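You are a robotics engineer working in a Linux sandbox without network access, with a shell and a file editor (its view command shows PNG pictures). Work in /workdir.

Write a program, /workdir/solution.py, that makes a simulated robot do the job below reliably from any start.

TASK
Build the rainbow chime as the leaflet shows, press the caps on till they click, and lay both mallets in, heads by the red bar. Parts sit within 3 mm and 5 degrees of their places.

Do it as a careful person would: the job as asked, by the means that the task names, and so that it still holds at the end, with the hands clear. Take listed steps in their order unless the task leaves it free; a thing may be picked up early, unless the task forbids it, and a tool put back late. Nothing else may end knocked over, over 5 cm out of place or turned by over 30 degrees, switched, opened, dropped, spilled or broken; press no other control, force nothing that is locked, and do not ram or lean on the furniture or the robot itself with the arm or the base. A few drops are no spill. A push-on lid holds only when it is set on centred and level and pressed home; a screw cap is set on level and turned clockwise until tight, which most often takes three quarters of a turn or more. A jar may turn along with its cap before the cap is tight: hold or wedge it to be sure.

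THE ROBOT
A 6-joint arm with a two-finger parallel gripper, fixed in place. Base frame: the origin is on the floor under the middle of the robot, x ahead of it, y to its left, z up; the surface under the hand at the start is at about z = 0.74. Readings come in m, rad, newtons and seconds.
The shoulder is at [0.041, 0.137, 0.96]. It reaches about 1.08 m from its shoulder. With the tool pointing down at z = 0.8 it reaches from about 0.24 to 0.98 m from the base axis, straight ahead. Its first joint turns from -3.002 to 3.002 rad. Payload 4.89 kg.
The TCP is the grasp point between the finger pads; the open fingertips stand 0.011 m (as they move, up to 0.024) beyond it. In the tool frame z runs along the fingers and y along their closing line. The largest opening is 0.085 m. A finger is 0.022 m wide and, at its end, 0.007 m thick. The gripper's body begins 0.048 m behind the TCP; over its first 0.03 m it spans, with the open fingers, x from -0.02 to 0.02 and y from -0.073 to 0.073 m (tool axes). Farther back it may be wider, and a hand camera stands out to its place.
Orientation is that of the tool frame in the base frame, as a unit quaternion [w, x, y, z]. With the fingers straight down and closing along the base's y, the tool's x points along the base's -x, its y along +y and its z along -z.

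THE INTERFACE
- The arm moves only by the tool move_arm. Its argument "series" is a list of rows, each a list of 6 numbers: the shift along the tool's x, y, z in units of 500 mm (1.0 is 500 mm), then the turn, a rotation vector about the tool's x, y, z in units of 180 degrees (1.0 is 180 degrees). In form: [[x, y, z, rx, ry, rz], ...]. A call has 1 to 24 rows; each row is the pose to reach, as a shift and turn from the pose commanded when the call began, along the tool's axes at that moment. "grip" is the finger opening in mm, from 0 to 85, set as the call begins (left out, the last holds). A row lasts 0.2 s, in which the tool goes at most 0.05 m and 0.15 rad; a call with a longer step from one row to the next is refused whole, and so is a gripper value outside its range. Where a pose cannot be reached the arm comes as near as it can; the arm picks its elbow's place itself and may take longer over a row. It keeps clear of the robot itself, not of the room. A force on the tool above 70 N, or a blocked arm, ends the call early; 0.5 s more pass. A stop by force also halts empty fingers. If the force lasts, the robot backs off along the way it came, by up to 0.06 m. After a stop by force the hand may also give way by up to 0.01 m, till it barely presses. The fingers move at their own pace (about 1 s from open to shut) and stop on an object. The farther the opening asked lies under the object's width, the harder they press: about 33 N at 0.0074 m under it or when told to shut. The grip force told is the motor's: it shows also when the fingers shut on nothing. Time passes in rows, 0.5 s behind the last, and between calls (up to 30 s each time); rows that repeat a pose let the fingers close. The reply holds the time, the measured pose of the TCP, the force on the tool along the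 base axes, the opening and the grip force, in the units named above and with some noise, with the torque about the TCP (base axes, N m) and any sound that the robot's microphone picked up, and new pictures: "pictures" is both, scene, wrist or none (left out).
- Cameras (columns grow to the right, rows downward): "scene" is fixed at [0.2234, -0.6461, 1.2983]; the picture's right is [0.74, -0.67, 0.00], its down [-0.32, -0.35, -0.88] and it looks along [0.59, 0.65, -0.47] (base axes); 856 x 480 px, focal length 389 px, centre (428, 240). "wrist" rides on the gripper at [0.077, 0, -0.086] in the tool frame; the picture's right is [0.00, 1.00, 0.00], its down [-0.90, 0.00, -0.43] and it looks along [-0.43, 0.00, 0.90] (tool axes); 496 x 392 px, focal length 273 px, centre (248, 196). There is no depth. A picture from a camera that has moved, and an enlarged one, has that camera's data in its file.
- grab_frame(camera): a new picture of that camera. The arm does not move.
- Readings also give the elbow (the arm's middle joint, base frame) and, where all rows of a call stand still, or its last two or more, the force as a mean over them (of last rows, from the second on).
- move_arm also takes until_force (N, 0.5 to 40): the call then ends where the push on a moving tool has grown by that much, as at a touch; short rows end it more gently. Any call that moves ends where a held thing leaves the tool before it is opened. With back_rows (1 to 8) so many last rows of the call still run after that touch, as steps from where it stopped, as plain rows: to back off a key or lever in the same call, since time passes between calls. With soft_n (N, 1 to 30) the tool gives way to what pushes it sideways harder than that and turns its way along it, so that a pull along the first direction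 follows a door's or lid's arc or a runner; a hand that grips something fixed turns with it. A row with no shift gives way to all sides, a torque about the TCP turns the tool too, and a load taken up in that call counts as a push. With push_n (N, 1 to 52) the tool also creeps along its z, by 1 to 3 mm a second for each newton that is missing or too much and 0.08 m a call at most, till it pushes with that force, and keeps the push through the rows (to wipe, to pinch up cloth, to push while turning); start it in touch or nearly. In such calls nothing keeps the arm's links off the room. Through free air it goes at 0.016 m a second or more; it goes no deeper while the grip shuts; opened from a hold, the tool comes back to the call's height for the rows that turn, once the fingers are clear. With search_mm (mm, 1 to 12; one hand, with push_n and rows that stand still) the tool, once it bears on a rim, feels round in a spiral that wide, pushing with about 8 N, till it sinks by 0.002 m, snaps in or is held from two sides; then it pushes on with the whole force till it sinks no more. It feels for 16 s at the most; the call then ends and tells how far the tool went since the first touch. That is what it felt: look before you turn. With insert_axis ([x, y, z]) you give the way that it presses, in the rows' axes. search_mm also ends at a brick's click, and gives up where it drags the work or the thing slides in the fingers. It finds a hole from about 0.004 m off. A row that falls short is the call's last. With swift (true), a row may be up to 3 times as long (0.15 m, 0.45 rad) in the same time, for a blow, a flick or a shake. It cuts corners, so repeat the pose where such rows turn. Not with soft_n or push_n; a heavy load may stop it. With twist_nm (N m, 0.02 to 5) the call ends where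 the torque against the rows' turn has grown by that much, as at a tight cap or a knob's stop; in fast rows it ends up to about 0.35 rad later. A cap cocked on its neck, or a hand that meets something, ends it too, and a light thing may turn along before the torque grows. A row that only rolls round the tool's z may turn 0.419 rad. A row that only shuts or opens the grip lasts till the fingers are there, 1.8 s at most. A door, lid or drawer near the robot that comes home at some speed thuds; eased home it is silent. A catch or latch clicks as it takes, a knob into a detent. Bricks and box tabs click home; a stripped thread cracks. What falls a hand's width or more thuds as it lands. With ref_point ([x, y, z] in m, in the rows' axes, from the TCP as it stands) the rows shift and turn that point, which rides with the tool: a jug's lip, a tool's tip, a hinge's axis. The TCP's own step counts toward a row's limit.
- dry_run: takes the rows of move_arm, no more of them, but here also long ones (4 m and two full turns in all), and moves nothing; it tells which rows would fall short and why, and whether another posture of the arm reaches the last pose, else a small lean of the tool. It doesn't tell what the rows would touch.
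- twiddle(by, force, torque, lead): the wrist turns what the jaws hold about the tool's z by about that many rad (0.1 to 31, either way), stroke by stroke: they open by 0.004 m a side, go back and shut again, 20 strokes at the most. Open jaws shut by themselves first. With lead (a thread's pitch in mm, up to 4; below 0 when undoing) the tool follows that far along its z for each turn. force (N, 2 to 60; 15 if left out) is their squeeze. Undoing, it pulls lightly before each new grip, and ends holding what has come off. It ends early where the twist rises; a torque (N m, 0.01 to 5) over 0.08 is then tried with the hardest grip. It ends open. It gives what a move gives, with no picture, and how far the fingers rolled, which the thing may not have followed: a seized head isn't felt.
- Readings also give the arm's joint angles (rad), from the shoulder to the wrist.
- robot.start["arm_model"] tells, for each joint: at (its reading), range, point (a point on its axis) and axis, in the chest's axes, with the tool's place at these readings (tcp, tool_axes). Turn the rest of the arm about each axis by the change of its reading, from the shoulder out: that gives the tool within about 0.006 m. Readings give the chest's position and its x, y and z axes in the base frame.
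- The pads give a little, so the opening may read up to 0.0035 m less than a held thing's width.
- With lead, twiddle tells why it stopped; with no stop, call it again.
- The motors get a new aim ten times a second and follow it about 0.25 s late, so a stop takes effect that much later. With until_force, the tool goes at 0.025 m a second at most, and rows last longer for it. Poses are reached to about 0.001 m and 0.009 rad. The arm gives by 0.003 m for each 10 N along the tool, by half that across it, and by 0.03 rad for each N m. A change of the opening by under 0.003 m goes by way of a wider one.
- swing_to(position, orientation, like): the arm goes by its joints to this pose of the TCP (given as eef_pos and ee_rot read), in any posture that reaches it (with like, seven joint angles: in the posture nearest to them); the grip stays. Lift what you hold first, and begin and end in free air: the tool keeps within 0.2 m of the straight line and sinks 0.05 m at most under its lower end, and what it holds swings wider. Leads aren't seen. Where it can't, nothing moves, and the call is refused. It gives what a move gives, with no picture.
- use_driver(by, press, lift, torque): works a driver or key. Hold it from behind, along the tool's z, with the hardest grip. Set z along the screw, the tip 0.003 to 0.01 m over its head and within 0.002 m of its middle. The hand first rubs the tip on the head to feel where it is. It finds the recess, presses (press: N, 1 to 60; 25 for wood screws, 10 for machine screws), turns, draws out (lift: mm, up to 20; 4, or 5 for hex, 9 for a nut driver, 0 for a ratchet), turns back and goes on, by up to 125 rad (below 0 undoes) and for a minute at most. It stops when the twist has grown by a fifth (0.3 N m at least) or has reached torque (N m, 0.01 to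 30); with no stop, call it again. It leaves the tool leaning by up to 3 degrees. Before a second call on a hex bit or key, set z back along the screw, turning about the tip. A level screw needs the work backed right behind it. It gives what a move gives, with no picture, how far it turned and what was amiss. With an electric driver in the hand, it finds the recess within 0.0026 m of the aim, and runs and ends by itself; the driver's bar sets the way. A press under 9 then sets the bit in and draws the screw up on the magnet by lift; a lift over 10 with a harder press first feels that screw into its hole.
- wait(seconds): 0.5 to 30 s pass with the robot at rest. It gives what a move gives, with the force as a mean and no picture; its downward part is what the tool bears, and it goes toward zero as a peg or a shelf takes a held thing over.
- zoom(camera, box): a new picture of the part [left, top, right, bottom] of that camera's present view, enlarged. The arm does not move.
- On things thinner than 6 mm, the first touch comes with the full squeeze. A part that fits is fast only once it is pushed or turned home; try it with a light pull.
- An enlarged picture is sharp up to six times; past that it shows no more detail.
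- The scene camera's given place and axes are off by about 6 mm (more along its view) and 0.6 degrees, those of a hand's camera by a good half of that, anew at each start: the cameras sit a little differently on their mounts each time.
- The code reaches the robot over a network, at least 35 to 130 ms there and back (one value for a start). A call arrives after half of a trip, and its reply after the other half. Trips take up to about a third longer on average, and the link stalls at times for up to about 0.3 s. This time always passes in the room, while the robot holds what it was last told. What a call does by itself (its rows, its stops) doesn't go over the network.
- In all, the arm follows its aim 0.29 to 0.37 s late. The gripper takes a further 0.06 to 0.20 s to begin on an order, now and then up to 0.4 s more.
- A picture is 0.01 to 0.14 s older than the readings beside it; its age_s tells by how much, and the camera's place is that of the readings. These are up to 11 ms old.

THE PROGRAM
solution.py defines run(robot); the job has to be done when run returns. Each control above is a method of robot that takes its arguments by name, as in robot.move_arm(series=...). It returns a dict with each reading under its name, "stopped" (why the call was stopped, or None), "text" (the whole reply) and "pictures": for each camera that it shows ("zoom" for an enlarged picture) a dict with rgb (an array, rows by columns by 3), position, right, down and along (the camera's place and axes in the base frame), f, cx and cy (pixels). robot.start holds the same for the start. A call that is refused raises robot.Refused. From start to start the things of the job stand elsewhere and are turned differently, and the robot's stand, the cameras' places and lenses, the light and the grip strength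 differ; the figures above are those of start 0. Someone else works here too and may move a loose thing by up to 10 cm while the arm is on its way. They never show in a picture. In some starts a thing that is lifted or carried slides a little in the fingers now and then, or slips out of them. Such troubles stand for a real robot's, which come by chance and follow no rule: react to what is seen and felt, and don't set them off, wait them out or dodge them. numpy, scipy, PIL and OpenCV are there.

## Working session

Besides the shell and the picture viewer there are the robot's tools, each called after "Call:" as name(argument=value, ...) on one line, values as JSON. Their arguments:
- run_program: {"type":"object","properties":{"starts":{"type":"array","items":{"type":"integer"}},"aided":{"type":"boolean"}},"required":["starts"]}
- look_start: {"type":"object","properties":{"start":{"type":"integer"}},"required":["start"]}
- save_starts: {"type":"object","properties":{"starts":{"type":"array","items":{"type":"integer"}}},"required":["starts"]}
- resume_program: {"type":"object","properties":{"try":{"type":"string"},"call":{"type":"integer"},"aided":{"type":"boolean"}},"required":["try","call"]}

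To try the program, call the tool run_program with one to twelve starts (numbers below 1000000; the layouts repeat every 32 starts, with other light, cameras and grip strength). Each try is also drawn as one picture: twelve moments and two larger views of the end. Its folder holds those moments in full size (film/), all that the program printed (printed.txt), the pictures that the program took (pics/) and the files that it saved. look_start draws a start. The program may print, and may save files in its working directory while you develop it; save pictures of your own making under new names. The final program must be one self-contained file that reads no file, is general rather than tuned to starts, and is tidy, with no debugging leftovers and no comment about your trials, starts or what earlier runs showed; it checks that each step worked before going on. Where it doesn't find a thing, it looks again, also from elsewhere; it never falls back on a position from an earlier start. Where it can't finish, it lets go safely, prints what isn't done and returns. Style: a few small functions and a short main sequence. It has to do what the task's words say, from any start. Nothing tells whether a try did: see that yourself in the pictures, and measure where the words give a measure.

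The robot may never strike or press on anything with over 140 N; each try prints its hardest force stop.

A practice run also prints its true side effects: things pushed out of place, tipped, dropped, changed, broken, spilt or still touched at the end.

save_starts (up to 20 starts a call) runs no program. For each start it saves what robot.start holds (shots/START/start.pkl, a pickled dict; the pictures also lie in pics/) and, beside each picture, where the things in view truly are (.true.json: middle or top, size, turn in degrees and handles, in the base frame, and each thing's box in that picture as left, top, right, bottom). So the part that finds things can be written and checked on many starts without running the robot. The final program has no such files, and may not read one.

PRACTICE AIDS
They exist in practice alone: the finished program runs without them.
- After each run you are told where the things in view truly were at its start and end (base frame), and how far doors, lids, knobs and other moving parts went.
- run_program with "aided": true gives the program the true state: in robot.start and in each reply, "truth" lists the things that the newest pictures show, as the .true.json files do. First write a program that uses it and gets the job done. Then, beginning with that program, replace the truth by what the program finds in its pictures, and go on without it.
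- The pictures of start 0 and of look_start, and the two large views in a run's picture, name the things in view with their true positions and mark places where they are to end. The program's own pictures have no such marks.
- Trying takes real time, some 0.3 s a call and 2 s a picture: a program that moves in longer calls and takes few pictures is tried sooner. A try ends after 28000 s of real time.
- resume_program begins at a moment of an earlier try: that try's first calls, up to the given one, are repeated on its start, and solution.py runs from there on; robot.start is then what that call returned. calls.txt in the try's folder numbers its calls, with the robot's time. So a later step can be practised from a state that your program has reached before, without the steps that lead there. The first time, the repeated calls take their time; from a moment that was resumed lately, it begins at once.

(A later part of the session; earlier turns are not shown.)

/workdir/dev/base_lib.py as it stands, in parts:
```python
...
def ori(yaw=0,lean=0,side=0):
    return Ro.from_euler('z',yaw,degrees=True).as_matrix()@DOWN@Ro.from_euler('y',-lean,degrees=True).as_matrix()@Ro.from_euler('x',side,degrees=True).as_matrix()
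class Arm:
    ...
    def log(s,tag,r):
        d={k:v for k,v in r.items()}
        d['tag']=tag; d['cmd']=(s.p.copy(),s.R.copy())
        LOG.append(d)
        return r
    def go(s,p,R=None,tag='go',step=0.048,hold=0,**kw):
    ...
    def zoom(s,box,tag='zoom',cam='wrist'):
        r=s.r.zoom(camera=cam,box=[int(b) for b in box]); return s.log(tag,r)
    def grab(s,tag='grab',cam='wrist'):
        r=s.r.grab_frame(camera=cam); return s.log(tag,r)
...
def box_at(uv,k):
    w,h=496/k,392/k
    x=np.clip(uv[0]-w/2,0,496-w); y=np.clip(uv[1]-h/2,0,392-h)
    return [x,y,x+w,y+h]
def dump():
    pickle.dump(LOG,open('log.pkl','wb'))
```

View /workdir/tmp/m.png

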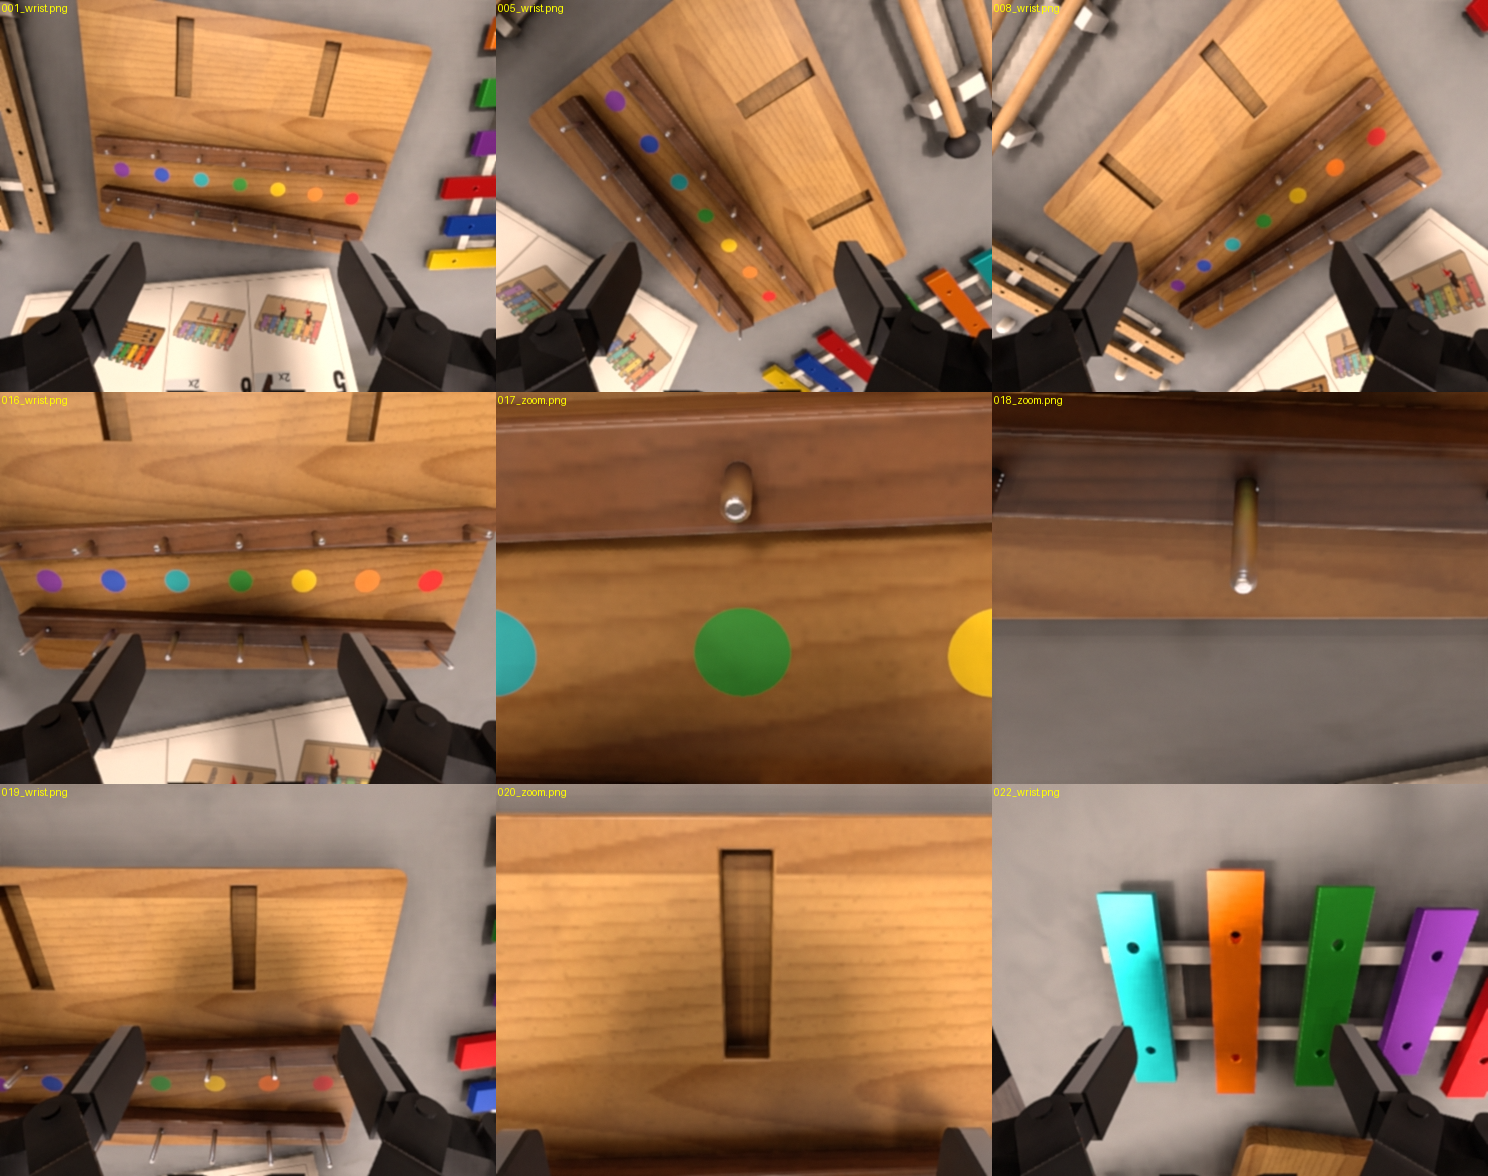

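View /workdir/tmp/m2.png

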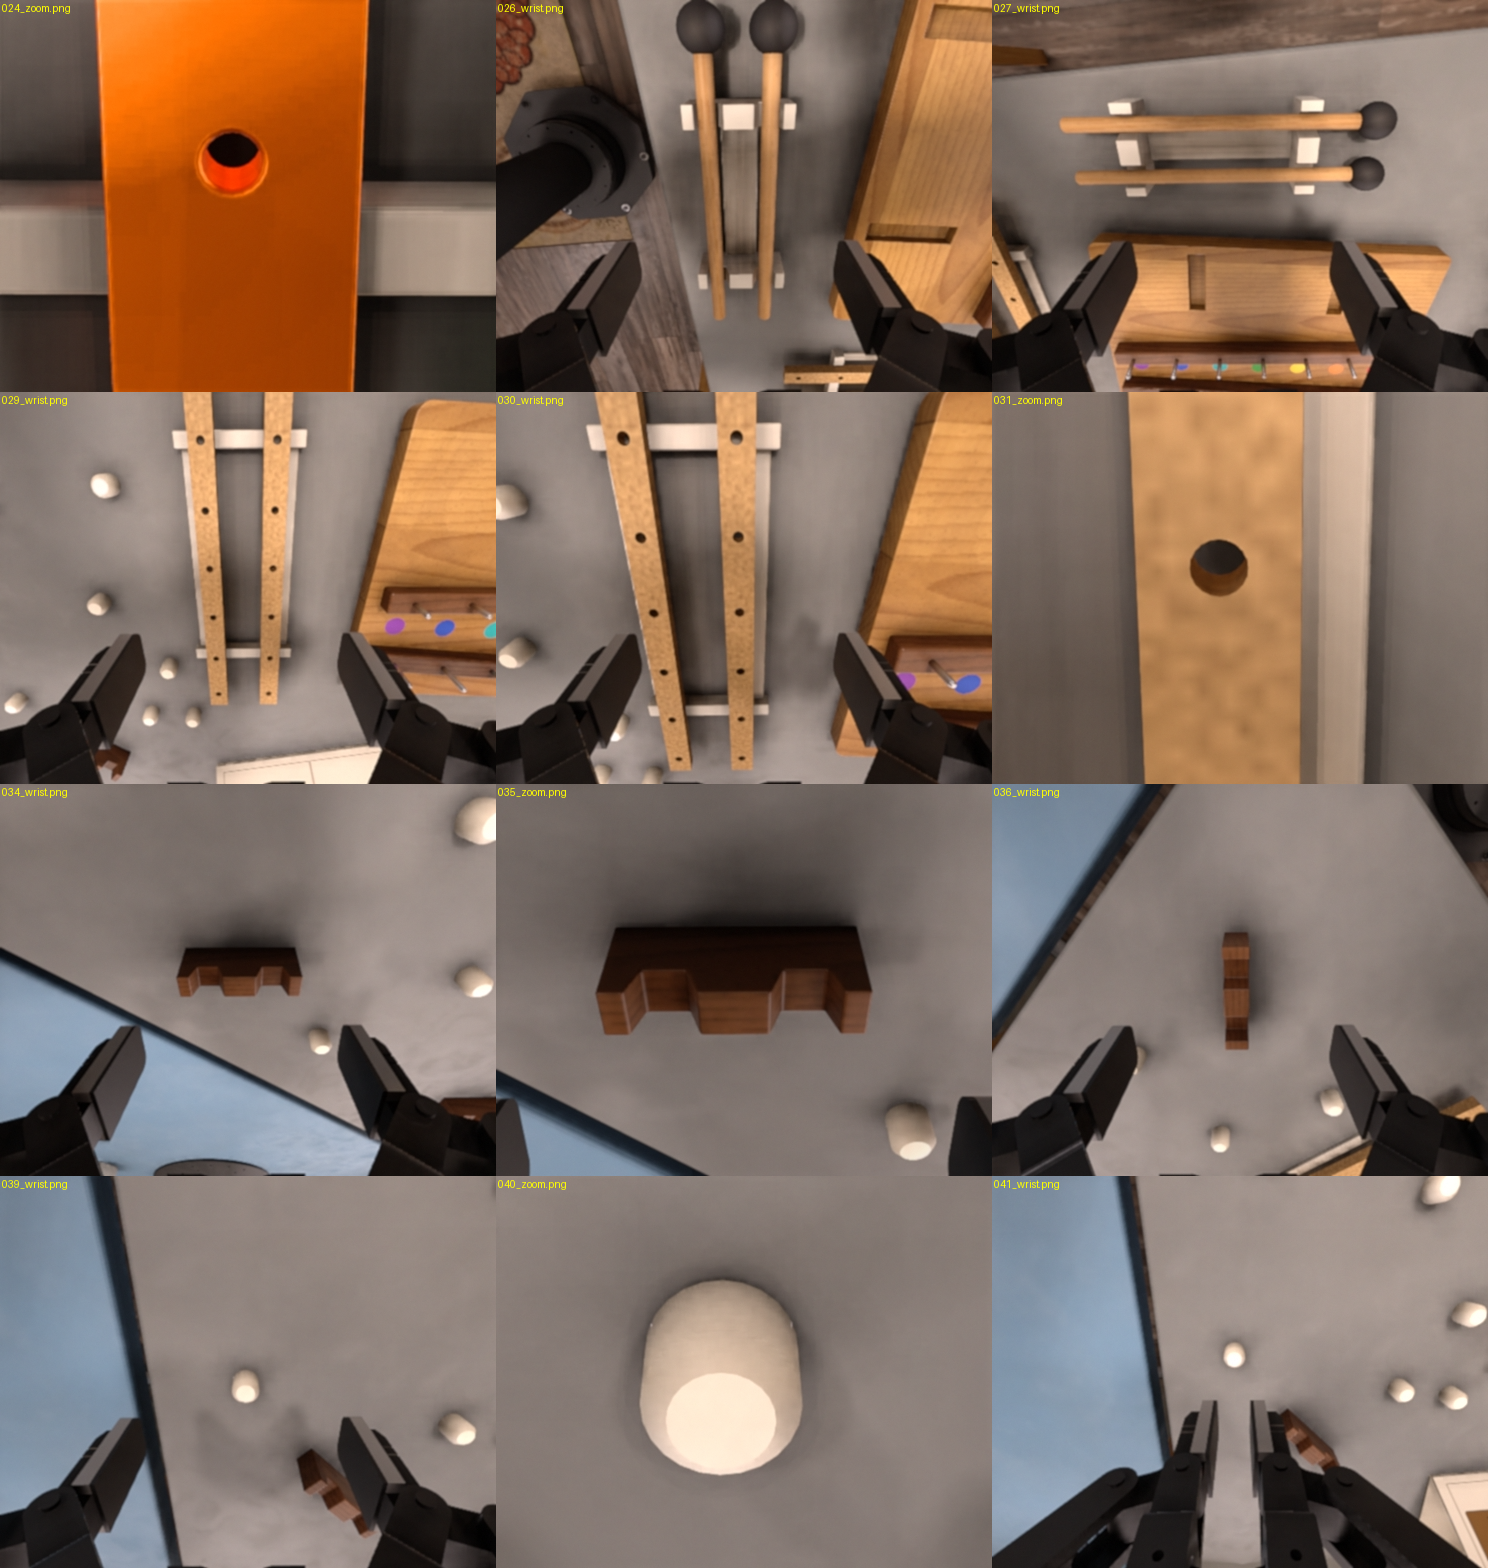

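View /workdir/runs/003_start0/pics/042_zoom.png

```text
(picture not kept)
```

```bash
cd /workdir; cat > dev/cal1.py <<'EOF'
import pickle,numpy as np,cv2,sys
from scipy.spatial.transform import Rotation as Ro
from scipy.optimize import least_squares
np.set_printoptions(precision=4,suppress=True,linewidth=200)
L=pickle.load(open('runs/003_start0/log.pkl','rb'))
def qR(q): return Ro.from_quat([q[1],q[2],q[3],q[0]]).as_matrix()
pics=[]
for r in L:
    if 'wrist' in r['pictures']:
        w=r['pictures']['wrist']
        Rc=np.array([w['right'],w['down'],w['along']]).T
        if 'eef_pos' in r:
            R=qR(r['ee_rot']); print(r['tag'],R.T@(np.array(w['position'])-r['eef_pos']),Ro.from_matrix(R.T@Rc).as_rotvec(),w['age_s'],w['position'],w['along'])
        else: print(r['tag'],w['position'],w['along'],w['right'],w['age_s'])
        pics.append((r['tag'],w))
for r in L:
    if 'zoom' in r['pictures']:
        w=r['pictures']['zoom']; print({k:v for k,v in w.items() if k!='rgb'})
EOF
python3 dev/cal1.py
```

```text
start [ 0.0761  0.0007 -0.0875] [-0.348  -0.3482  1.543 ] 0.036 [0.4615 0.202  1.1369] [ 0.4295 -0.0002 -0.9032]
cal [ 0.0761  0.0007 -0.0872] [-0.3485 -0.3488  1.5431] 0.037 [0.6828 0.1699 1.0348] [ 0.4264 -0.0003 -0.9045]
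again [0.6829 0.1698 1.0345] [ 0.4276 -0.0002 -0.9039] [0.0006 1.     0.    ] 0.047
again [0.6828 0.1698 1.0347] [ 0.4285  0.     -0.9035] [0.0006 1.     0.0003] 0.047
cal [ 0.0766  0.001  -0.0873] [-0.3492 -0.3493  1.5428] 0.027 [0.6631 0.1838 0.9581] [ 0.423  -0.0592 -0.9042]
cal [ 0.076  -0.0001 -0.0875] [-0.3503 -0.349   1.5414] 0.027 [0.687  0.0831 0.9944] [ 0.2753  0.3329 -0.9018]
cal [ 0.0763 -0.0006 -0.0872] [-0.3502 -0.3472  1.5431] 0.028 [0.7796 0.0591 0.9952] [-0.0799  0.4228 -0.9027]
cal [ 0.077   0.001  -0.0871] [-0.3489 -0.3509  1.5421] 0.032 [0.6885 0.2559 0.9947] [ 0.2763 -0.3326 -0.9018]
cal [ 0.0776  0.0008 -0.0872] [-0.3476 -0.3509  1.5436] 0.016 [0.7786 0.2799 0.9936] [-0.0757 -0.424  -0.9025]
cal [ 0.0768  0.0005 -0.0876] [-0.3491 -0.3489  1.5433] 0.033 [0.7346 0.1685 1.0193] [ 0.0951  0.0013 -0.9955]
cal [ 0.0762  0.0007 -0.087 ] [-0.3487 -0.348   1.5414] 0.035 [0.5899 0.1686 0.9582] [ 0.6482  0.0002 -0.7616]
cal [ 0.0762  0.0002 -0.0874] [-0.3486 -0.3486  1.5427] 0.028 [0.6494 0.2305 0.9873] [ 0.428  -0.2373 -0.8721]
cal [ 0.0761  0.0009 -0.0869] [-0.349  -0.348   1.5432] 0.04 [0.6487 0.1093 0.9867] [ 0.4301  0.2342 -0.8719]
close [ 0.0766  0.0008 -0.0874] [-0.3484 -0.3503  1.5434] 0.033 [0.7264 0.1762 0.926 ] [ 0.4214 -0.0576 -0.905 ]
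slot [ 0.0764  0.0005 -0.0874] [-0.3486 -0.3485  1.5417] 0.046 [0.6449 0.2513 0.9177] [ 0.426  -0.0589 -0.9028]
bar [ 0.0774  0.0006 -0.0874] [-0.3483 -0.3495  1.5437] 0.048 [0.6492 0.5325 0.8875] [ 0.0234 -0.4322 -0.9015]
mallet [ 0.0774  0.0005 -0.0878] [-0.3478 -0.3501  1.5425] 0.018 [0.5623 0.2386 0.9276] [-0.0348 -0.4289 -0.9027]
mallet [ 0.0764  0.0008 -0.0873] [-0.3482 -0.3487  1.5424] 0.017 [0.5038 0.1668 0.9472] [ 0.4283 -0.0344 -0.9029]
strip [ 0.0765  0.0007 -0.0873] [-0.3478 -0.3494  1.5418] 0.049 [ 0.644  -0.0732  0.9495] [ 0.4284 -0.0359 -0.9028]
strip [ 0.0764  0.0008 -0.0874] [-0.3483 -0.3489  1.5419] 0.017 [ 0.6437 -0.0517  0.8899] [ 0.4285 -0.0353 -0.9029]
cradle [ 0.0767  0.0007 -0.0873] [-0.3482 -0.3484  1.5407] 0.029 [ 0.5653 -0.217   0.8743] [ 0.4434 -0.4743 -0.7605]
cradle [ 0.0762  0.     -0.0878] [-0.3504 -0.3486  1.5426] 0.037 [ 0.5748 -0.3409  0.8974] [ 0.3165  0.2941 -0.9019]
cap [ 0.0762  0.0011 -0.0871] [-0.3475 -0.3495  1.5425] 0.048 [ 0.7722 -0.3229  0.9365] [ 0.4245  0.0016 -0.9055]
cap [ 0.076   0.0005 -0.0875] [-0.3477 -0.3477  1.5418] 0.028 [ 0.771  -0.323   0.8861] [ 0.429  -0.0006 -0.9033]
shut [ 0.0762  0.0004 -0.0872] [-0.3481 -0.3475  1.5419] 0.019 [ 0.7704 -0.3211  0.9361] [ 0.4274  0.0015 -0.9041]
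{'position': array([0.7262, 0.1763, 0.9257]), 'right': array([0.1368, 0.9906, 0.0006]), 'down': array([ 0.896 , -0.124 ,  0.4265]), 'along': array([ 0.4226, -0.0578, -0.9045]), 'f': 1092.8, 'cx': 276.0, 'cy': 288.0, 'age_s': 0.02}
{'position': array([0.7263, 0.1762, 0.9257]), 'right': array([0.1364, 0.9906, 0.0007]), 'down': array([ 0.8956, -0.1237,  0.4272]), 'along': array([ 0.4233, -0.0576, -0.9041]), 'f': 1092.8, 'cx': 284.0, 'cy': -96.0, 'age_s': 0.043}
{'position': array([0.645 , 0.2514, 0.9179]), 'right': array([0.1366, 0.9906, 0.0004]), 'down': array([ 0.8946, -0.1235,  0.4294]), 'along': array([ 0.4255, -0.0582, -0.9031]), 'f': 546.4, 'cx': 260.0, 'cy': 254.0, 'age_s': 0.045}
{'position': array([0.6493, 0.5324, 0.8876]), 'right': array([ 0.9985,  0.0552, -0.0003]), 'down': array([ 0.0499, -0.9002,  0.4326]), 'along': array([ 0.0236, -0.432 , -0.9016]), 'f': 1368.8, 'cx': 255.5, 'cy': 376.4, 'age_s': 0.024}
{'position': array([ 0.6437, -0.0517,  0.8899]), 'right': array([0.0894, 0.996 , 0.0034]), 'down': array([ 0.8992, -0.0822,  0.4299]), 'along': array([ 0.4285, -0.0353, -0.9029]), 'f': 1368.8, 'cx': 255.5, 'cy': 431.5, 'age_s': 0.016}
{'position': array([ 0.5653, -0.217 ,  0.8743]), 'right': array([ 0.7302,  0.6832, -0.0007]), 'down': array([ 0.5193, -0.5543,  0.6504]), 'along': array([ 0.444 , -0.4753, -0.7596]), 'f': 598.3, 'cx': 256.8, 'cy': 214.6, 'age_s': 0.039}
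{'position': array([ 0.771 , -0.3229,  0.886 ]), 'right': array([ 0.0012,  1.    , -0.0009]), 'down': array([ 0.9031, -0.0007,  0.4295]), 'along': array([ 0.4295, -0.0013, -0.9031]), 'f': 1632.6, 'cx': 239.0, 'cy': 115.3, 'age_s': 0.028}
{'position': array([ 0.2234, -0.6461,  1.2983]), 'right': array([ 0.7416, -0.6708,  0.    ]), 'down': array([-0.3181, -0.3517, -0.8804]), 'along': array([ 0.5906,  0.653 , -0.4742]), 'f': 1168.0, 'cx': 47.0, 'cy': 270.0, 'age_s': 0.026}
```

```bash
cd /workdir; cat > dev/cal2.py <<'EOF'
import pickle,numpy as np,cv2,sys
from scipy.spatial.transform import Rotation as Ro
from scipy.optimize import least_squares
from scipy.ndimage import map_coordinates
np.set_printoptions(precision=4,suppress=True,linewidth=200)
L=pickle.load(open('runs/003_start0/log.pkl','rb'))
pics=[r['pictures']['wrist'] for r in L if 'wrist' in r['pictures'] and r['tag'] in('cal','again','close','slot')]
def cam(w,x):
    Rc=np.array([w['right'],w['down'],w['along']]).T; Rc=Ro.from_matrix(Rc).as_matrix()
    return Rc@Ro.from_rotvec(x[3:6]).as_matrix(), np.array(w['position'])+Rc@x[:3]
def proj(w,x,P):
    R,p=cam(w,x); d=(P-p)@R; n=d[...,:2]/d[...,2:]
    r2=(n**2).sum(-1,keepdims=True)
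    return n*(1+x[7]*r2)*w['f']*(1+x[6])+[w['cx']-.5,w['cy']-.5]
def samp(w,uv):
    return np.stack([map_coordinates(w['rgb'][...,c].astype(float),[uv[...,1],uv[...,0]],order=1,mode='nearest') for c in range(3)],-1)
def dots(b):
    c,s=np.cos(b[3]),np.sin(b[3]); k=np.arange(-3,4)*b[4]
    return np.stack([b[0]+c*k,b[1]+s*k,np.full(7,b[2])],1)
x=np.zeros(8)
# initial from picture 016
w=[r['pictures']['wrist'] for r in L if r['tag']=='close'][0]
def back(w,x,uv,z):
    R,p=cam(w,x); d=R@np.array([(uv[0]+.5-w['cx'])/w['f'],(uv[1]+.5-w['cy'])/w['f'],1]); return p+d*(z-p[2])/d[2]
for z in (.755,.758,.76):
    a,b_=back(w,x,(430,189),z),back(w,x,(49,189),z); print(z,a,b_,np.linalg.norm(a-b_))
a,b_=back(w,x,(430,189),.758),back(w,x,(49,189),.758)
b=np.r_[(a+b_)/2,np.arctan2(*(b_-a)[1::-1]),np.linalg.norm(a-b_)/6]
def fit(w,x,P,R0=0.007,reach=0.005):
    P=P.copy()
    for it in range(3):
        th=np.linspace(0,2*np.pi,40,endpoint=False); u=np.stack([np.cos(th),np.sin(th),0*th],1)
        rr=np.linspace(R0-reach,R0+reach,81)
        uv=proj(w,x,P+u[:,None]*rr[None,:,None])
        if uv.min()<0 or uv[...,0].max()>495 or uv[...,1].max()>391: return None
        c=samp(w,uv); c=c/(c.sum(-1,keepdims=True)+30)
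        from scipy.ndimage import gaussian_filter1d as g
        gr=np.linalg.norm(g(c,3,axis=1,order=1),axis=-1)
        k=gr[:,1:-1].argmax(1)+1; i=np.arange(40)
        off=.5*(gr[i,k-1]-gr[i,k+1])/(gr[i,k-1]-2*gr[i,k]+gr[i,k+1]-1e-12)
        r=rr[k]+np.clip(off,-1,1)*(rr[1]-rr[0])
        s=least_squares(lambda q:(u[:,:2]@q[:2]+q[2]-r)*1e3,[0,0,R0],loss='cauchy',f_scale=.15)
        P[:2]+=s.x[:2]; reach=0.0025
    return P,s.x[2],np.median(abs(s.fun))
for rnd in range(3):
    obs=[]
    for i,w in enumerate(pics):
        for k,P in enumerate(dots(b)):
            f=fit(w,x,P)
            if f and f[2]<.15 and abs(f[1]-.007)<.001: obs.append((i,k,proj(w,x,f[0]),f[1],f[2]))
    print(len(obs),np.median([o[3] for o in obs]),np.median([o[4] for o in obs]))
    for free in ([0,1,2,3,4,5,8,9,10,11,12],list(range(13))):
        def res(q):
            z=np.r_[np.zeros(8),b]; z[free]=q; D=dots(z[8:])
            return np.concatenate([proj(pics[i],z[:8],D[k])-uv for i,k,uv,_,_ in obs])
        s=least_squares(res,np.r_[x,b][free],loss='soft_l1',f_scale=.3,x_scale=1e-3)
        z=np.r_[np.zeros(8),b]; z[free]=s.x
        print(z[:3]*1e3,z[3:6]*1e3,z[6:8],z[8:11],np.degrees(z[11]),z[12]*1e3,'rms px',np.sqrt(np.mean(s.fun**2)))
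    x=z[:8];b=z[8:]
r=s.fun.reshape(-1,2)
for i in range(len(pics)):
    m=[j for j,o in enumerate(obs) if o[0]==i]
    print(i,len(m),r[m].mean(0),r[m].std(0))
pickle.dump((x,b),open('tmp/cal0.pkl','wb'))
EOF
python3 dev/cal2.py
```

```text
0.755 [0.8183 0.2897 0.755 ] [0.7826 0.0316 0.755 ] 0.26057017629463286
0.758 [0.8167 0.2877 0.758 ] [0.7816 0.0341 0.758 ] 0.2559987696929727
0.76 [0.8156 0.2864 0.76  ] [0.7809 0.0358 0.76  ] 0.2529511652918659
10 0.007591965071177318 0.13324905520037508
[2.593  0.9991 0.8463] [0.7746 2.998  4.7907] [0. 0.] [0.7995 0.1646 0.7599] -98.22628191008256 42.06227003921462 rms px 0.12142787201465925
[ 2.5399  0.9937 -0.8682] [0.939  3.1845 6.015 ] [0.0047 0.0129] [0.7994 0.1645 0.7599] -98.29643086619109 42.06537378121963 rms px 0.11597976323114616
9 0.0074777003790623044 0.12290866564165867
[  2.4127 -28.0226  63.1344] [2.0336 3.4434 4.6484] [0. 0.] [0.7993 0.1646 0.6916] -98.21694677111591 41.925029379247576 rms px 0.06459263970800322
[  2.6792 -28.9053  66.4303] [2.0809 2.2569 4.4846] [-0.0057 -0.0044] [0.7993 0.1646 0.6894] -98.20776583162967 41.92472238145966 rms px 0.05738737807810371
10 0.0074497915914658545 0.1217350982545399
[  2.574  -20.1975  46.3297] [1.6239 2.9358 5.2107] [0. 0.] [0.7993 0.1646 0.7101] -98.25763554520337 41.933121620056674 rms px 0.07448634721082784
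[  2.8505 -22.554   53.1922] [1.9461 1.6794 4.7755] [-0.0072 -0.0042] [0.7994 0.1646 0.7042] -98.22346969107322 41.93886901347301 rms px 0.059730250662265554
0 2 [-0.0112 -0.0207] [0.0292 0.0346]
1 0 [nan nan] [nan nan]
2 0 [nan nan] [nan nan]
3 1 [0.0424 0.0909] [0. 0.]
4 1 [ 0.004  -0.0609] [0. 0.]
5 0 [nan nan] [nan nan]
6 1 [-0.1134 -0.005 ] [0. 0.]
7 1 [ 0.0034 -0.0327] [0. 0.]
8 0 [nan nan] [nan nan]
9 0 [nan nan] [nan nan]
10 0 [nan nan] [nan nan]
11 0 [nan nan] [nan nan]
12 3 [0.0067 0.0034] [0.0776 0.0762]
13 1 [0.0419 0.0311] [0. 0.]/workdir/dev/cal2.py:63: RuntimeWarning: Mean of empty slice.
  print(i,len(m),r[m].mean(0),r[m].std(0))
numpy/_core/_methods.py:136: RuntimeWarning: invalid value encountered in divide
  ret = um.true_divide(
numpy/_core/_methods.py:222: RuntimeWarning: Degrees of freedom <= 0 for slice
  ret = _var(a, axis=axis, dtype=dtype, out=out, ddof=ddof,
numpy/_core/_methods.py:180: RuntimeWarning: invalid value encountered in divide
  arrmean = um.true_divide(arrmean, div, out=arrmean,
numpy/_core/_methods.py:211: RuntimeWarning: invalid value encountered in divide
  ret = um.true_divide(
```

```bash
cd /workdir; sed -i 's/R0=0.007,/R0=0.0075,/; s/f\[2\]<.15 and abs(f\[1\]-.007)<.001/f[2]<.35 and abs(f[1]-.0075)<.001/; s/c=c\/(c.sum(-1,keepdims=True)+30)/c=c-c.mean(-1,keepdims=True)*.7/' dev/cal2.py; python3 dev/cal2.py
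```

```text
0.755 [0.8183 0.2897 0.755 ] [0.7826 0.0316 0.755 ] 0.26057017629463286
0.758 [0.8167 0.2877 0.758 ] [0.7816 0.0341 0.758 ] 0.2559987696929727
0.76 [0.8156 0.2864 0.76  ] [0.7809 0.0358 0.76  ] 0.2529511652918659
92 0.008000464715247506 0.13472428380506485
[2.5342 0.6173 1.6141] [0.4266 2.4822 4.8044] [0. 0.] [0.7995 0.1644 0.7591] -98.17486874994923 42.048711811457146 rms px 0.13957151058410722
[2.5422 0.6357 1.7808] [0.5087 2.4594 4.7992] [-0.001   0.0004] [0.7995 0.1644 0.7591] -98.17510510590068 42.057738962149 rms px 0.13890284916422407
94 0.00791593396330503 0.13432387071270768
[2.5279 0.604  1.6438] [0.4278 2.5248 4.7171] [0. 0.] [0.7995 0.1644 0.7591] -98.1691048409864 42.045674294776205 rms px 0.13826219797915065
[2.5395 0.6282 1.8539] [0.5296 2.4905 4.7051] [-0.0013  0.0005] [0.7995 0.1644 0.7591] -98.16894882927201 42.057498580097956 rms px 0.13724238019206672
93 0.00791492064231859 0.13406268603026114
[2.5431 0.6195 1.6123] [0.4295 2.46   4.7508] [0. 0.] [0.7995 0.1644 0.7591] -98.17122942967991 42.04695477446899 rms px 0.13748760227633833
[2.5537 0.6406 1.795 ] [0.5203 2.4286 4.7399] [-0.0012  0.0005] [0.7995 0.1644 0.7591] -98.17110158520698 42.05753821986297 rms px 0.1366496732946296
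0 7 [ 0.0842 -0.1729] [0.0827 0.1182]
1 7 [0.047  0.0476] [0.0541 0.1017]
2 7 [ 0.0275 -0.0647] [0.0767 0.0876]
3 7 [-0.1647  0.0009] [0.0498 0.0483]
4 7 [-0.1238 -0.0824] [0.0884 0.0907]
5 7 [-0.1554  0.0122] [0.0698 0.0828]
6 7 [-0.114   0.0924] [0.0518 0.0833]
7 7 [-0.007   0.1185] [0.1209 0.034 ]
8 6 [0.2354 0.0473] [0.0915 0.1023]
9 7 [0.0326 0.0163] [0.2621 0.1173]
10 6 [ 0.0873 -0.0223] [0.1206 0.0489]
11 6 [0.1538 0.0826] [0.0663 0.0597]
12 7 [-0.0359 -0.0054] [0.0937 0.0302]
13 5 [ 0.1113 -0.0957] [0.0361 0.0744]
```

```bash
cd /workdir; cat > dev/off.py <<'EOF'
import pickle,numpy as np,cv2,sys,glob
from scipy.spatial.transform import Rotation as Ro
from scipy.optimize import least_squares
np.set_printoptions(precision=4,suppress=True,linewidth=200)
X0=np.array([2.543e-3,0.62e-3,1.61e-3,0.43e-3,2.46e-3,4.75e-3])
def load(n): return pickle.load(open(glob.glob(f'/workdir/runs/{n}*/log.pkl')[0],'rb'))
def cam(w,x=X0):
    Rc=np.array([w['right'],w['down'],w['along']]).T; Rc=Ro.from_matrix(Rc).as_matrix()
    return Rc@Ro.from_rotvec(x[3:6]).as_matrix(), np.array(w['position'])+Rc@x[:3]
def proj(w,P,x=X0):
    R,p=cam(w,x); d=(P-p)@R
    return d[...,:2]/d[...,2:]*w['f']+[w['cx']-.5,w['cy']-.5]
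def ray(w,uv,x=X0):
    R,p=cam(w,x); return p,R@np.array([(uv[0]+.5-w['cx'])/w['f'],(uv[1]+.5-w['cy'])/w['f'],1])
def back(w,uv,z,x=X0):
    p,d=ray(w,uv,x); return p+d*(z-p[2])/d[2]
def tri(obs,x=X0):
    A=np.zeros((3,3));b=np.zeros(3)
    for w,uv in obs:
        p,d=ray(w,uv,x); d/=np.linalg.norm(d); M=np.eye(3)-np.outer(d,d); A+=M;b+=M@p
    return np.linalg.solve(A,b)
def rect(w,o,ex,ey,rx,ry,res,x=X0,grid=None):
    a=np.arange(rx[0],rx[1],res); b=np.arange(ry[1],ry[0],-res)
    P=o+a[None,:,None]*ex+b[:,None,None]*ey
    uv=proj(w,P,x).astype(np.float32)
    im=cv2.remap(w['rgb'],uv[...,0],uv[...,1],cv2.INTER_CUBIC)
    if grid:
        for g in np.arange(np.ceil(rx[0]/grid)*grid,rx[1],grid):
            X=int(round((g-rx[0])/res)); im[::6,min(X,im.shape[1]-1)]=(0,255,255); cv2.putText(im,f'{g*1e3:.0f}',(X+1,10),0,.35,(255,255,255))
        for g in np.arange(np.ceil(ry[0]/grid)*grid,ry[1],grid):
            Y=int(round((ry[1]-g)/res)); im[min(Y,im.shape[0]-1),::6]=(0,255,255); cv2.putText(im,f'{g*1e3:.0f}',(1,Y-1),0,.35,(255,255,255))
    return im
def save(n,im): cv2.imwrite('/workdir/tmp/'+n+'.png',im[...,::-1])
def axes(deg):
    a=np.radians(deg); return np.array([np.cos(a),np.sin(a),0]),np.array([-np.sin(a),np.cos(a),0])
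Z=np.array([0,0,1.])
EOF
cat > tmp/t.py <<'EOF'
import sys; sys.path.insert(0,'/workdir/dev')
from off import *
L=load('003')
o=np.array([0.7995,0.1644,0.7591]); U,V=axes(-98.171)
W=[r['pictures']['wrist'] for r in L if 'wrist' in r['pictures'] and r['tag'] in('cal','again','close','slot')]
save('a',rect(W[3],o,U,V,(-.17,.17),(-.17,.09),.00025,grid=.02))
Zs=[r['pictures']['zoom'] for r in L if 'zoom' in r['pictures']]
def loc(P): return np.array([(P-o)@U,(P-o)@V,P[2]-o[2]])*1e3
w16=W[12]
print('short tip',[loc(back(Zs[0],(239,117),z)) for z in(.78,.785,.787,.79)],'foot',[loc(back(Zs[0],(241,85),z)) for z in(.765,.77,.772)])
print('tall tip',[loc(back(Zs[1],(251,195),z)) for z in(.79,.795,.797,.798)],'foot',[loc(back(Zs[1],(254,94),z)) for z in(.765,.77,.772)])
print('slot',[loc(back(Zs[2],uv,.7591)) for uv in((223,66),(277,66),(228,273),(274,273))])
EOF
python3 tmp/t.py
```

```text
short tip [array([  0.2654, -30.609 ,  20.9   ]), array([  0.1209, -32.0762,  25.9   ]), array([  0.0631, -32.6631,  27.9   ]), array([ -0.0236, -33.5434,  30.9   ])] foot [array([  0.3431, -31.0966,   5.9   ]), array([  0.2098, -32.4106,  10.9   ]), array([  0.1564, -32.9361,  12.9   ])]
tall tip [array([ 0.2762, 40.7686, 30.9   ]), array([ 0.1236, 36.5434, 35.9   ]), array([ 0.0626, 34.8533, 37.9   ]), array([ 0.0321, 34.0082, 38.9   ])] foot [array([ 0.2825, 39.4279,  5.9   ]), array([ 0.1537, 35.9069, 10.9   ]), array([ 0.1022, 34.4985, 12.9   ])]
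slot [array([ -57.4727, -146.1781,    0.    ]), array([ -72.2984, -146.2055,    0.    ]), array([-57.415 , -82.1863,   0.    ]), array([-72.356 , -82.1854,   0.    ])]
```

View /workdir/tmp/a.png

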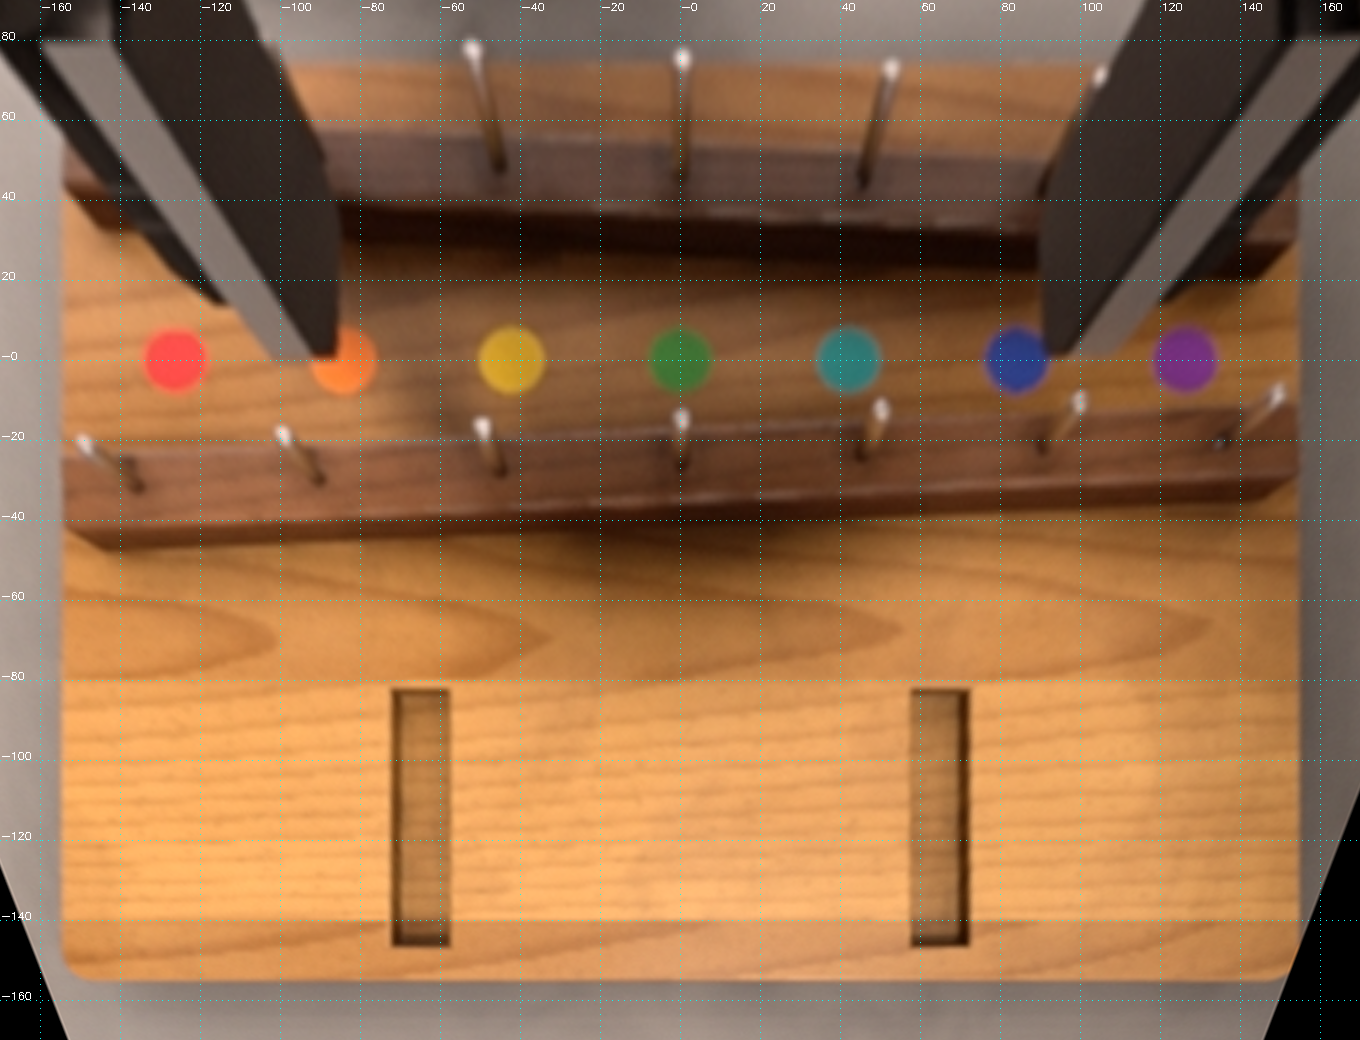

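```bash
cd /workdir; cat > dev/ex2.py <<'EOF'
def run(robot):
    a=Arm(robot); a.log('start',robot.start)
    def err(r,p,R):
        return np.array(r['eef_pos'])-p, Ro.from_matrix(qR(r['ee_rot'])@R.T).as_rotvec()
    def settle(p,R,n=3):
        p=np.array(p)
        for i in range(n):
            e,w=err(a.last,p,R)
            a.go(a.p-e,Ro.from_rotvec(-w).as_matrix()@a.R,tag='  fix')
            e,w=err(a.last,p,R); print('      -> off',e*1e3,w*1e3)
    try:
        o=np.array([0.7995,0.1644,0.7591]); U=ori(-98.171)@[-1,0,0]; V=np.cross([0,0,1],U); Zz=np.array([0,0,1.])
        B=lambda u,v,z: o+(u*U+v*V+z*Zz)*1e-3
        def shot(P,k,tag):
            pic=a.grab(tag)['pictures']['wrist']
            for Q in P: a.zoom(box_at(proj(pic,Q)+[-6,0],k),tag=tag)
        R=ori(-8.17); p=B(0,0,90)
        a.go(p,R,grip=40)
        for i in range(4):
            r=robot.wait(seconds=0.5); a.last=r; e,w=err(r,p,R); print('wait',r['clock'],e*1e3,w*1e3)
        settle(p,R)
        for k in range(3):
            p=p-Zz*0.008; a.go(a.p-Zz*0.008,tag='down'); e,w=err(a.last,p,R); print('      -> off',e*1e3,w*1e3)
        for k in range(6):
            p=p+U*0.0003; a.go(a.p+U*0.0003,tag='side'); e,w=err(a.last,p,R); print('      -> off',e*1e3,w*1e3)
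        for k in range(6):
            p=p-U*0.0003; a.go(a.p-U*0.0003,tag='side'); e,w=err(a.last,p,R); print('      -> off',e*1e3,w*1e3)
        a.go(B(0,0,90),ori(-8.17),grip=85)
        for k in (-3,3):
            for yaw,lean in ((-8.17,10),(-98.17 ,10),(81.83,10)):
                a.go(B(42*k,0,75),ori(yaw,lean),hold=3)
                shot([B(42*k,-33.5+1.84*k,22),B(42*k,33.5-1.84*k,25)],4,f'pin{k}')
        R=ori(-98.17); p=B(0,-33,80); a.go(p,R); 
        for i in range(2):
            r=robot.wait(seconds=0.5); a.last=r; e,w=err(r,p,R); print('wait',r['clock'],e*1e3,w*1e3)
        settle(p,R)
        for k in range(3):
            p=p-Zz*0.008; a.go(a.p-Zz*0.008,tag='down'); e,w=err(a.last,p,R); print('      -> off',e*1e3,w*1e3)
        a.go(B(65,-100,60),ori(-98.17,10),hold=3); shot([B(65,-114,0)],2,'slot')
        a.go(B(65,-100,60),ori(-8.17,10),hold=3); shot([B(65,-114,0)],2.5,'slot')
        a.go([0.66,-0.289,0.87],ori(0),tag='cradle')
        c=[0.63,-0.289,0.754]
        a.go([0.63,-0.289,0.80],ori(-47,25),hold=3); shot([c],2,'cradle')
        a.go([0.63,-0.289,0.80],ori(-47,-22),hold=3); shot([c],2,'cradle')
        a.go([0.63,-0.289,0.80],ori(43,20),hold=3); shot([c],2,'cradle')
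        c=[0.846,-0.322,0.747]
        a.go([0.846,-0.322,0.86],ori(0))
        a.go([0.846,-0.322,0.79],ori(0,25),hold=3); shot([c],6,'cap')
        a.go([0.846,-0.322,0.79],ori(0,-22),hold=3); shot([c],6,'cap')
        a.go([0.6,0.1,0.9],ori(0))
        a.go([0.556,0.23,0.82],ori(-5,20),hold=3); shot([[0.56,0.24,0.764]],2,'mallet')
        a.go([0.556,0.1,0.82],ori(-5,20),hold=3); shot([[0.55,0.08,0.764]],2,'mallet')
        a.go([0.54,0.07,0.82],ori(85,20),hold=3); shot([[0.55,0.08,0.764]],2,'mallet')
    finally: dump()
EOF
cat dev/base_lib.py dev/ex2.py > solution.py
```

```text
(no output)
```

Call:
run_program(starts=[0])

```text
start 0: the program ran to its end; ended at 102 s after 92 calls; force stops 0; side effects: none; picture: runs/004_start0/film.png
truly, at the start (base frame, m): chime base middle [0.759, 0.169, 0.769], turned -98.0 degrees; cork strip middle [0.721, -0.058, 0.754], turned -5.0 degrees; cork strip middle [0.717, -0.105, 0.754], turned -5.0 degrees; red chime bar middle [0.803, 0.462, 0.754], turned -87.0 degrees; orange chime bar middle [0.653, 0.455, 0.754], turned -87.0 degrees; yellow chime bar middle [0.903, 0.467, 0.754], turned -87.0 degrees; green chime bar middle [0.703, 0.458, 0.754], turned -87.0 degrees; teal chime bar middle [0.604, 0.453, 0.754], turned -87.0 degrees; blue chime bar middle [0.853, 0.465, 0.754], turned -87.0 degrees; purple chime bar middle [0.753, 0.46, 0.754], turned -87.0 degrees; mallet cradle middle [0.63, -0.289, 0.754], turned 133.0 degrees; mallet cradle middle [0.924, -0.261, 0.754], turned -45.0 degrees; chime mallet middle [0.538, 0.16, 0.764], turned -95.0 degrees; chime mallet middle [0.574, 0.157, 0.764], turned -95.0 degrees; pin cap middle [0.883, -0.149, 0.747], turned 121.0 degrees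; pin cap middle [0.846, -0.322, 0.747], turned 119.0 degrees
truly, at the end (base frame, m): chime base middle [0.759, 0.169, 0.769], turned -98.0 degrees; cork strip middle [0.721, -0.058, 0.754], turned -5.0 degrees; cork strip middle [0.717, -0.105, 0.754], turned -5.0 degrees; red chime bar middle [0.803, 0.462, 0.754], turned -87.0 degrees; orange chime bar middle [0.653, 0.455, 0.754], turned -87.0 degrees; yellow chime bar middle [0.903, 0.467, 0.754], turned -87.0 degrees; green chime bar middle [0.703, 0.458, 0.754], turned -87.0 degrees; teal chime bar middle [0.604, 0.453, 0.754], turned -87.0 degrees; blue chime bar middle [0.853, 0.465, 0.754], turned -87.0 degrees; purple chime bar middle [0.753, 0.46, 0.754], turned -87.0 degrees; mallet cradle middle [0.63, -0.289, 0.754], turned 133.0 degrees; mallet cradle middle [0.924, -0.261, 0.754], turned -45.0 degrees; chime mallet middle [0.538, 0.16, 0.764], turned -95.0 degrees; chime mallet middle [0.574, 0.157, 0.764], turned -95.0 degrees; pin cap middle [0.883, -0.149, 0.747], turned 121.0 degrees; pin cap middle [0.846, -0.322, 0.747], turned 119.0 degrees
0] w 0.0854 0.1 None
go t 58.8 err mm [-1.3 -0.5  0.4] rot mrad [-2.8  0.2 -4.7] F [0.8, 0.3, 0.3] w 0.0854 0.1 None
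wait 59.9 [-1.235  -0.3902  0.4   ] [-2.8204  0.2014 -0.3237]
wait 61.0 [-1.235  -0.3902  0.4   ] [-2.8204  0.2014 -0.3237]
  fix t 61.9 err mm [-0.7  1.  -0.4] rot mrad [-5.6  0.4 -0.6] F [0.7, -0.9, 0.1] w 0.0854 0.1 None
      -> off [ 0.565   1.4098 -0.8   ] [-2.8204  0.2014 -0.3237]
  fix t 62.9 err mm [0.7 0.  0.1] rot mrad [ 4.3  1.1 -1. ] F [0.2, 0.6, -0.2] w 0.0854 0.1 None
      -> off [ 1.365  -0.9902  0.5   ] [ 9.9722  0.7052 -0.3237]
  fix t 63.8 err mm [-0.3 -0.4 -0.2] rot mrad [ 1.5  1.3 -1.3] F [-0.1, 1.0, 0.5] w 0.0854 0.2 None
      -> off [-1.035  -0.3902 -0.3   ] [-2.8204  0.2014 -0.3237]
down t 64.8 err mm [ 0.1 -0.1  0. ] rot mrad [ 1.5  1.3 -1.3] F [-1.2, 0.3, 0.5] w 0.0854 0.0 None
      -> off [-0.635  -0.0902 -0.1   ] [-2.8204  0.2014 -0.3237]
down t 65.7 err mm [-0.6 -1.   1. ] rot mrad [ 1.5  1.3 -1.3] F [0.6, -0.1, -0.4] w 0.0854 0.1 None
      -> off [-1.335  -0.9902  0.9   ] [-2.8204  0.2014 -0.3237]
down t 66.6 err mm [-0.2 -0.6  0.1] rot mrad [ 1.5  1.3 -1.3] F [0.4, -0.4, -0.4] w 0.0854 0.0 None
      -> off [-0.935  -0.5902  0.    ] [-2.8204  0.2014 -0.3237]
go t 68.3 err mm [-2.2 -1.   3. ] rot mrad [ 4.  -1.2  2. ] F [0.1, 0.5, 1.2] w 0.0854 0.0 None
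go t 72.1 err mm [ 0.5 -0.6 -0.4] rot mrad [-1.4  2.  -0.2] F [-0.1, -0.4, -0.3] w 0.0854 0.1 None
cradle t 74.8 err mm [-1.1  1.4  0. ] rot mrad [6. 0. 0.] F [0.4, -0.9, 0.1] w 0.0854 0.1 None
go t 77.6 err mm [-0.1 -1.5  1.4] rot mrad [ 1.5  0.2 -3.3] F [-0.4, -0.5, -0.1] w 0.0854 0.1 None
go t 80.3 err mm [0.3 0.2 1. ] rot mrad [-1.1 -1.5 -1.3] F [-0.2, 0.1, 0.4] w 0.0854 0.1 None
go t 84.2 err mm [ 0.3 -0.3  0.6] rot mrad [ 4.3  2.8 -0.7] F [0.3, -0.8, 0.3] w 0.0854 0.1 None
go t 86.4 err mm [1.5 3.6 1. ] rot mrad [ 2.  4. -0.] F [0.3, 0.5, -0.1] w 0.0854 0.1 None
go t 88.5 err mm [ 0.2  0.1 -0.6] rot mrad [0.  0.7 0. ] F [0.6, -0.3, -0.5] w 0.0854 0.0 None
go t 90.8 err mm [0.4 0.4 0.3] rot mrad [ -2.3 -72.7  -1.6] F [-0.2, 0.5, 0.3] w 0.0854 0.0 None
go t 94.2 err mm [ -7.3   1.2 -15. ] rot mrad [  0. -76.  -2.] F [0.6, 0.8, 0.1] w 0.0854 0.0 None
go t 96.3 err mm [ -1.7   1.9 -21.9] rot mrad [ -2.1 -74.3   0.1] F [-0.6, 0.3, 0.1] w 0.0854 0.0 None
go t 98.4 err mm [ -4.5   1.6 -22.9] rot mrad [ -2.4 -74.3   2. ] F [-0.2, -0.4, -0.5] w 0.0854 0.0 None
go t 102.2 err mm [ -2.5   1.9 -21.8] rot mrad [ -3.4 -70.1   4.5] F [0.3, 0.2, 0.5] w 0.0854 0.0 None
```

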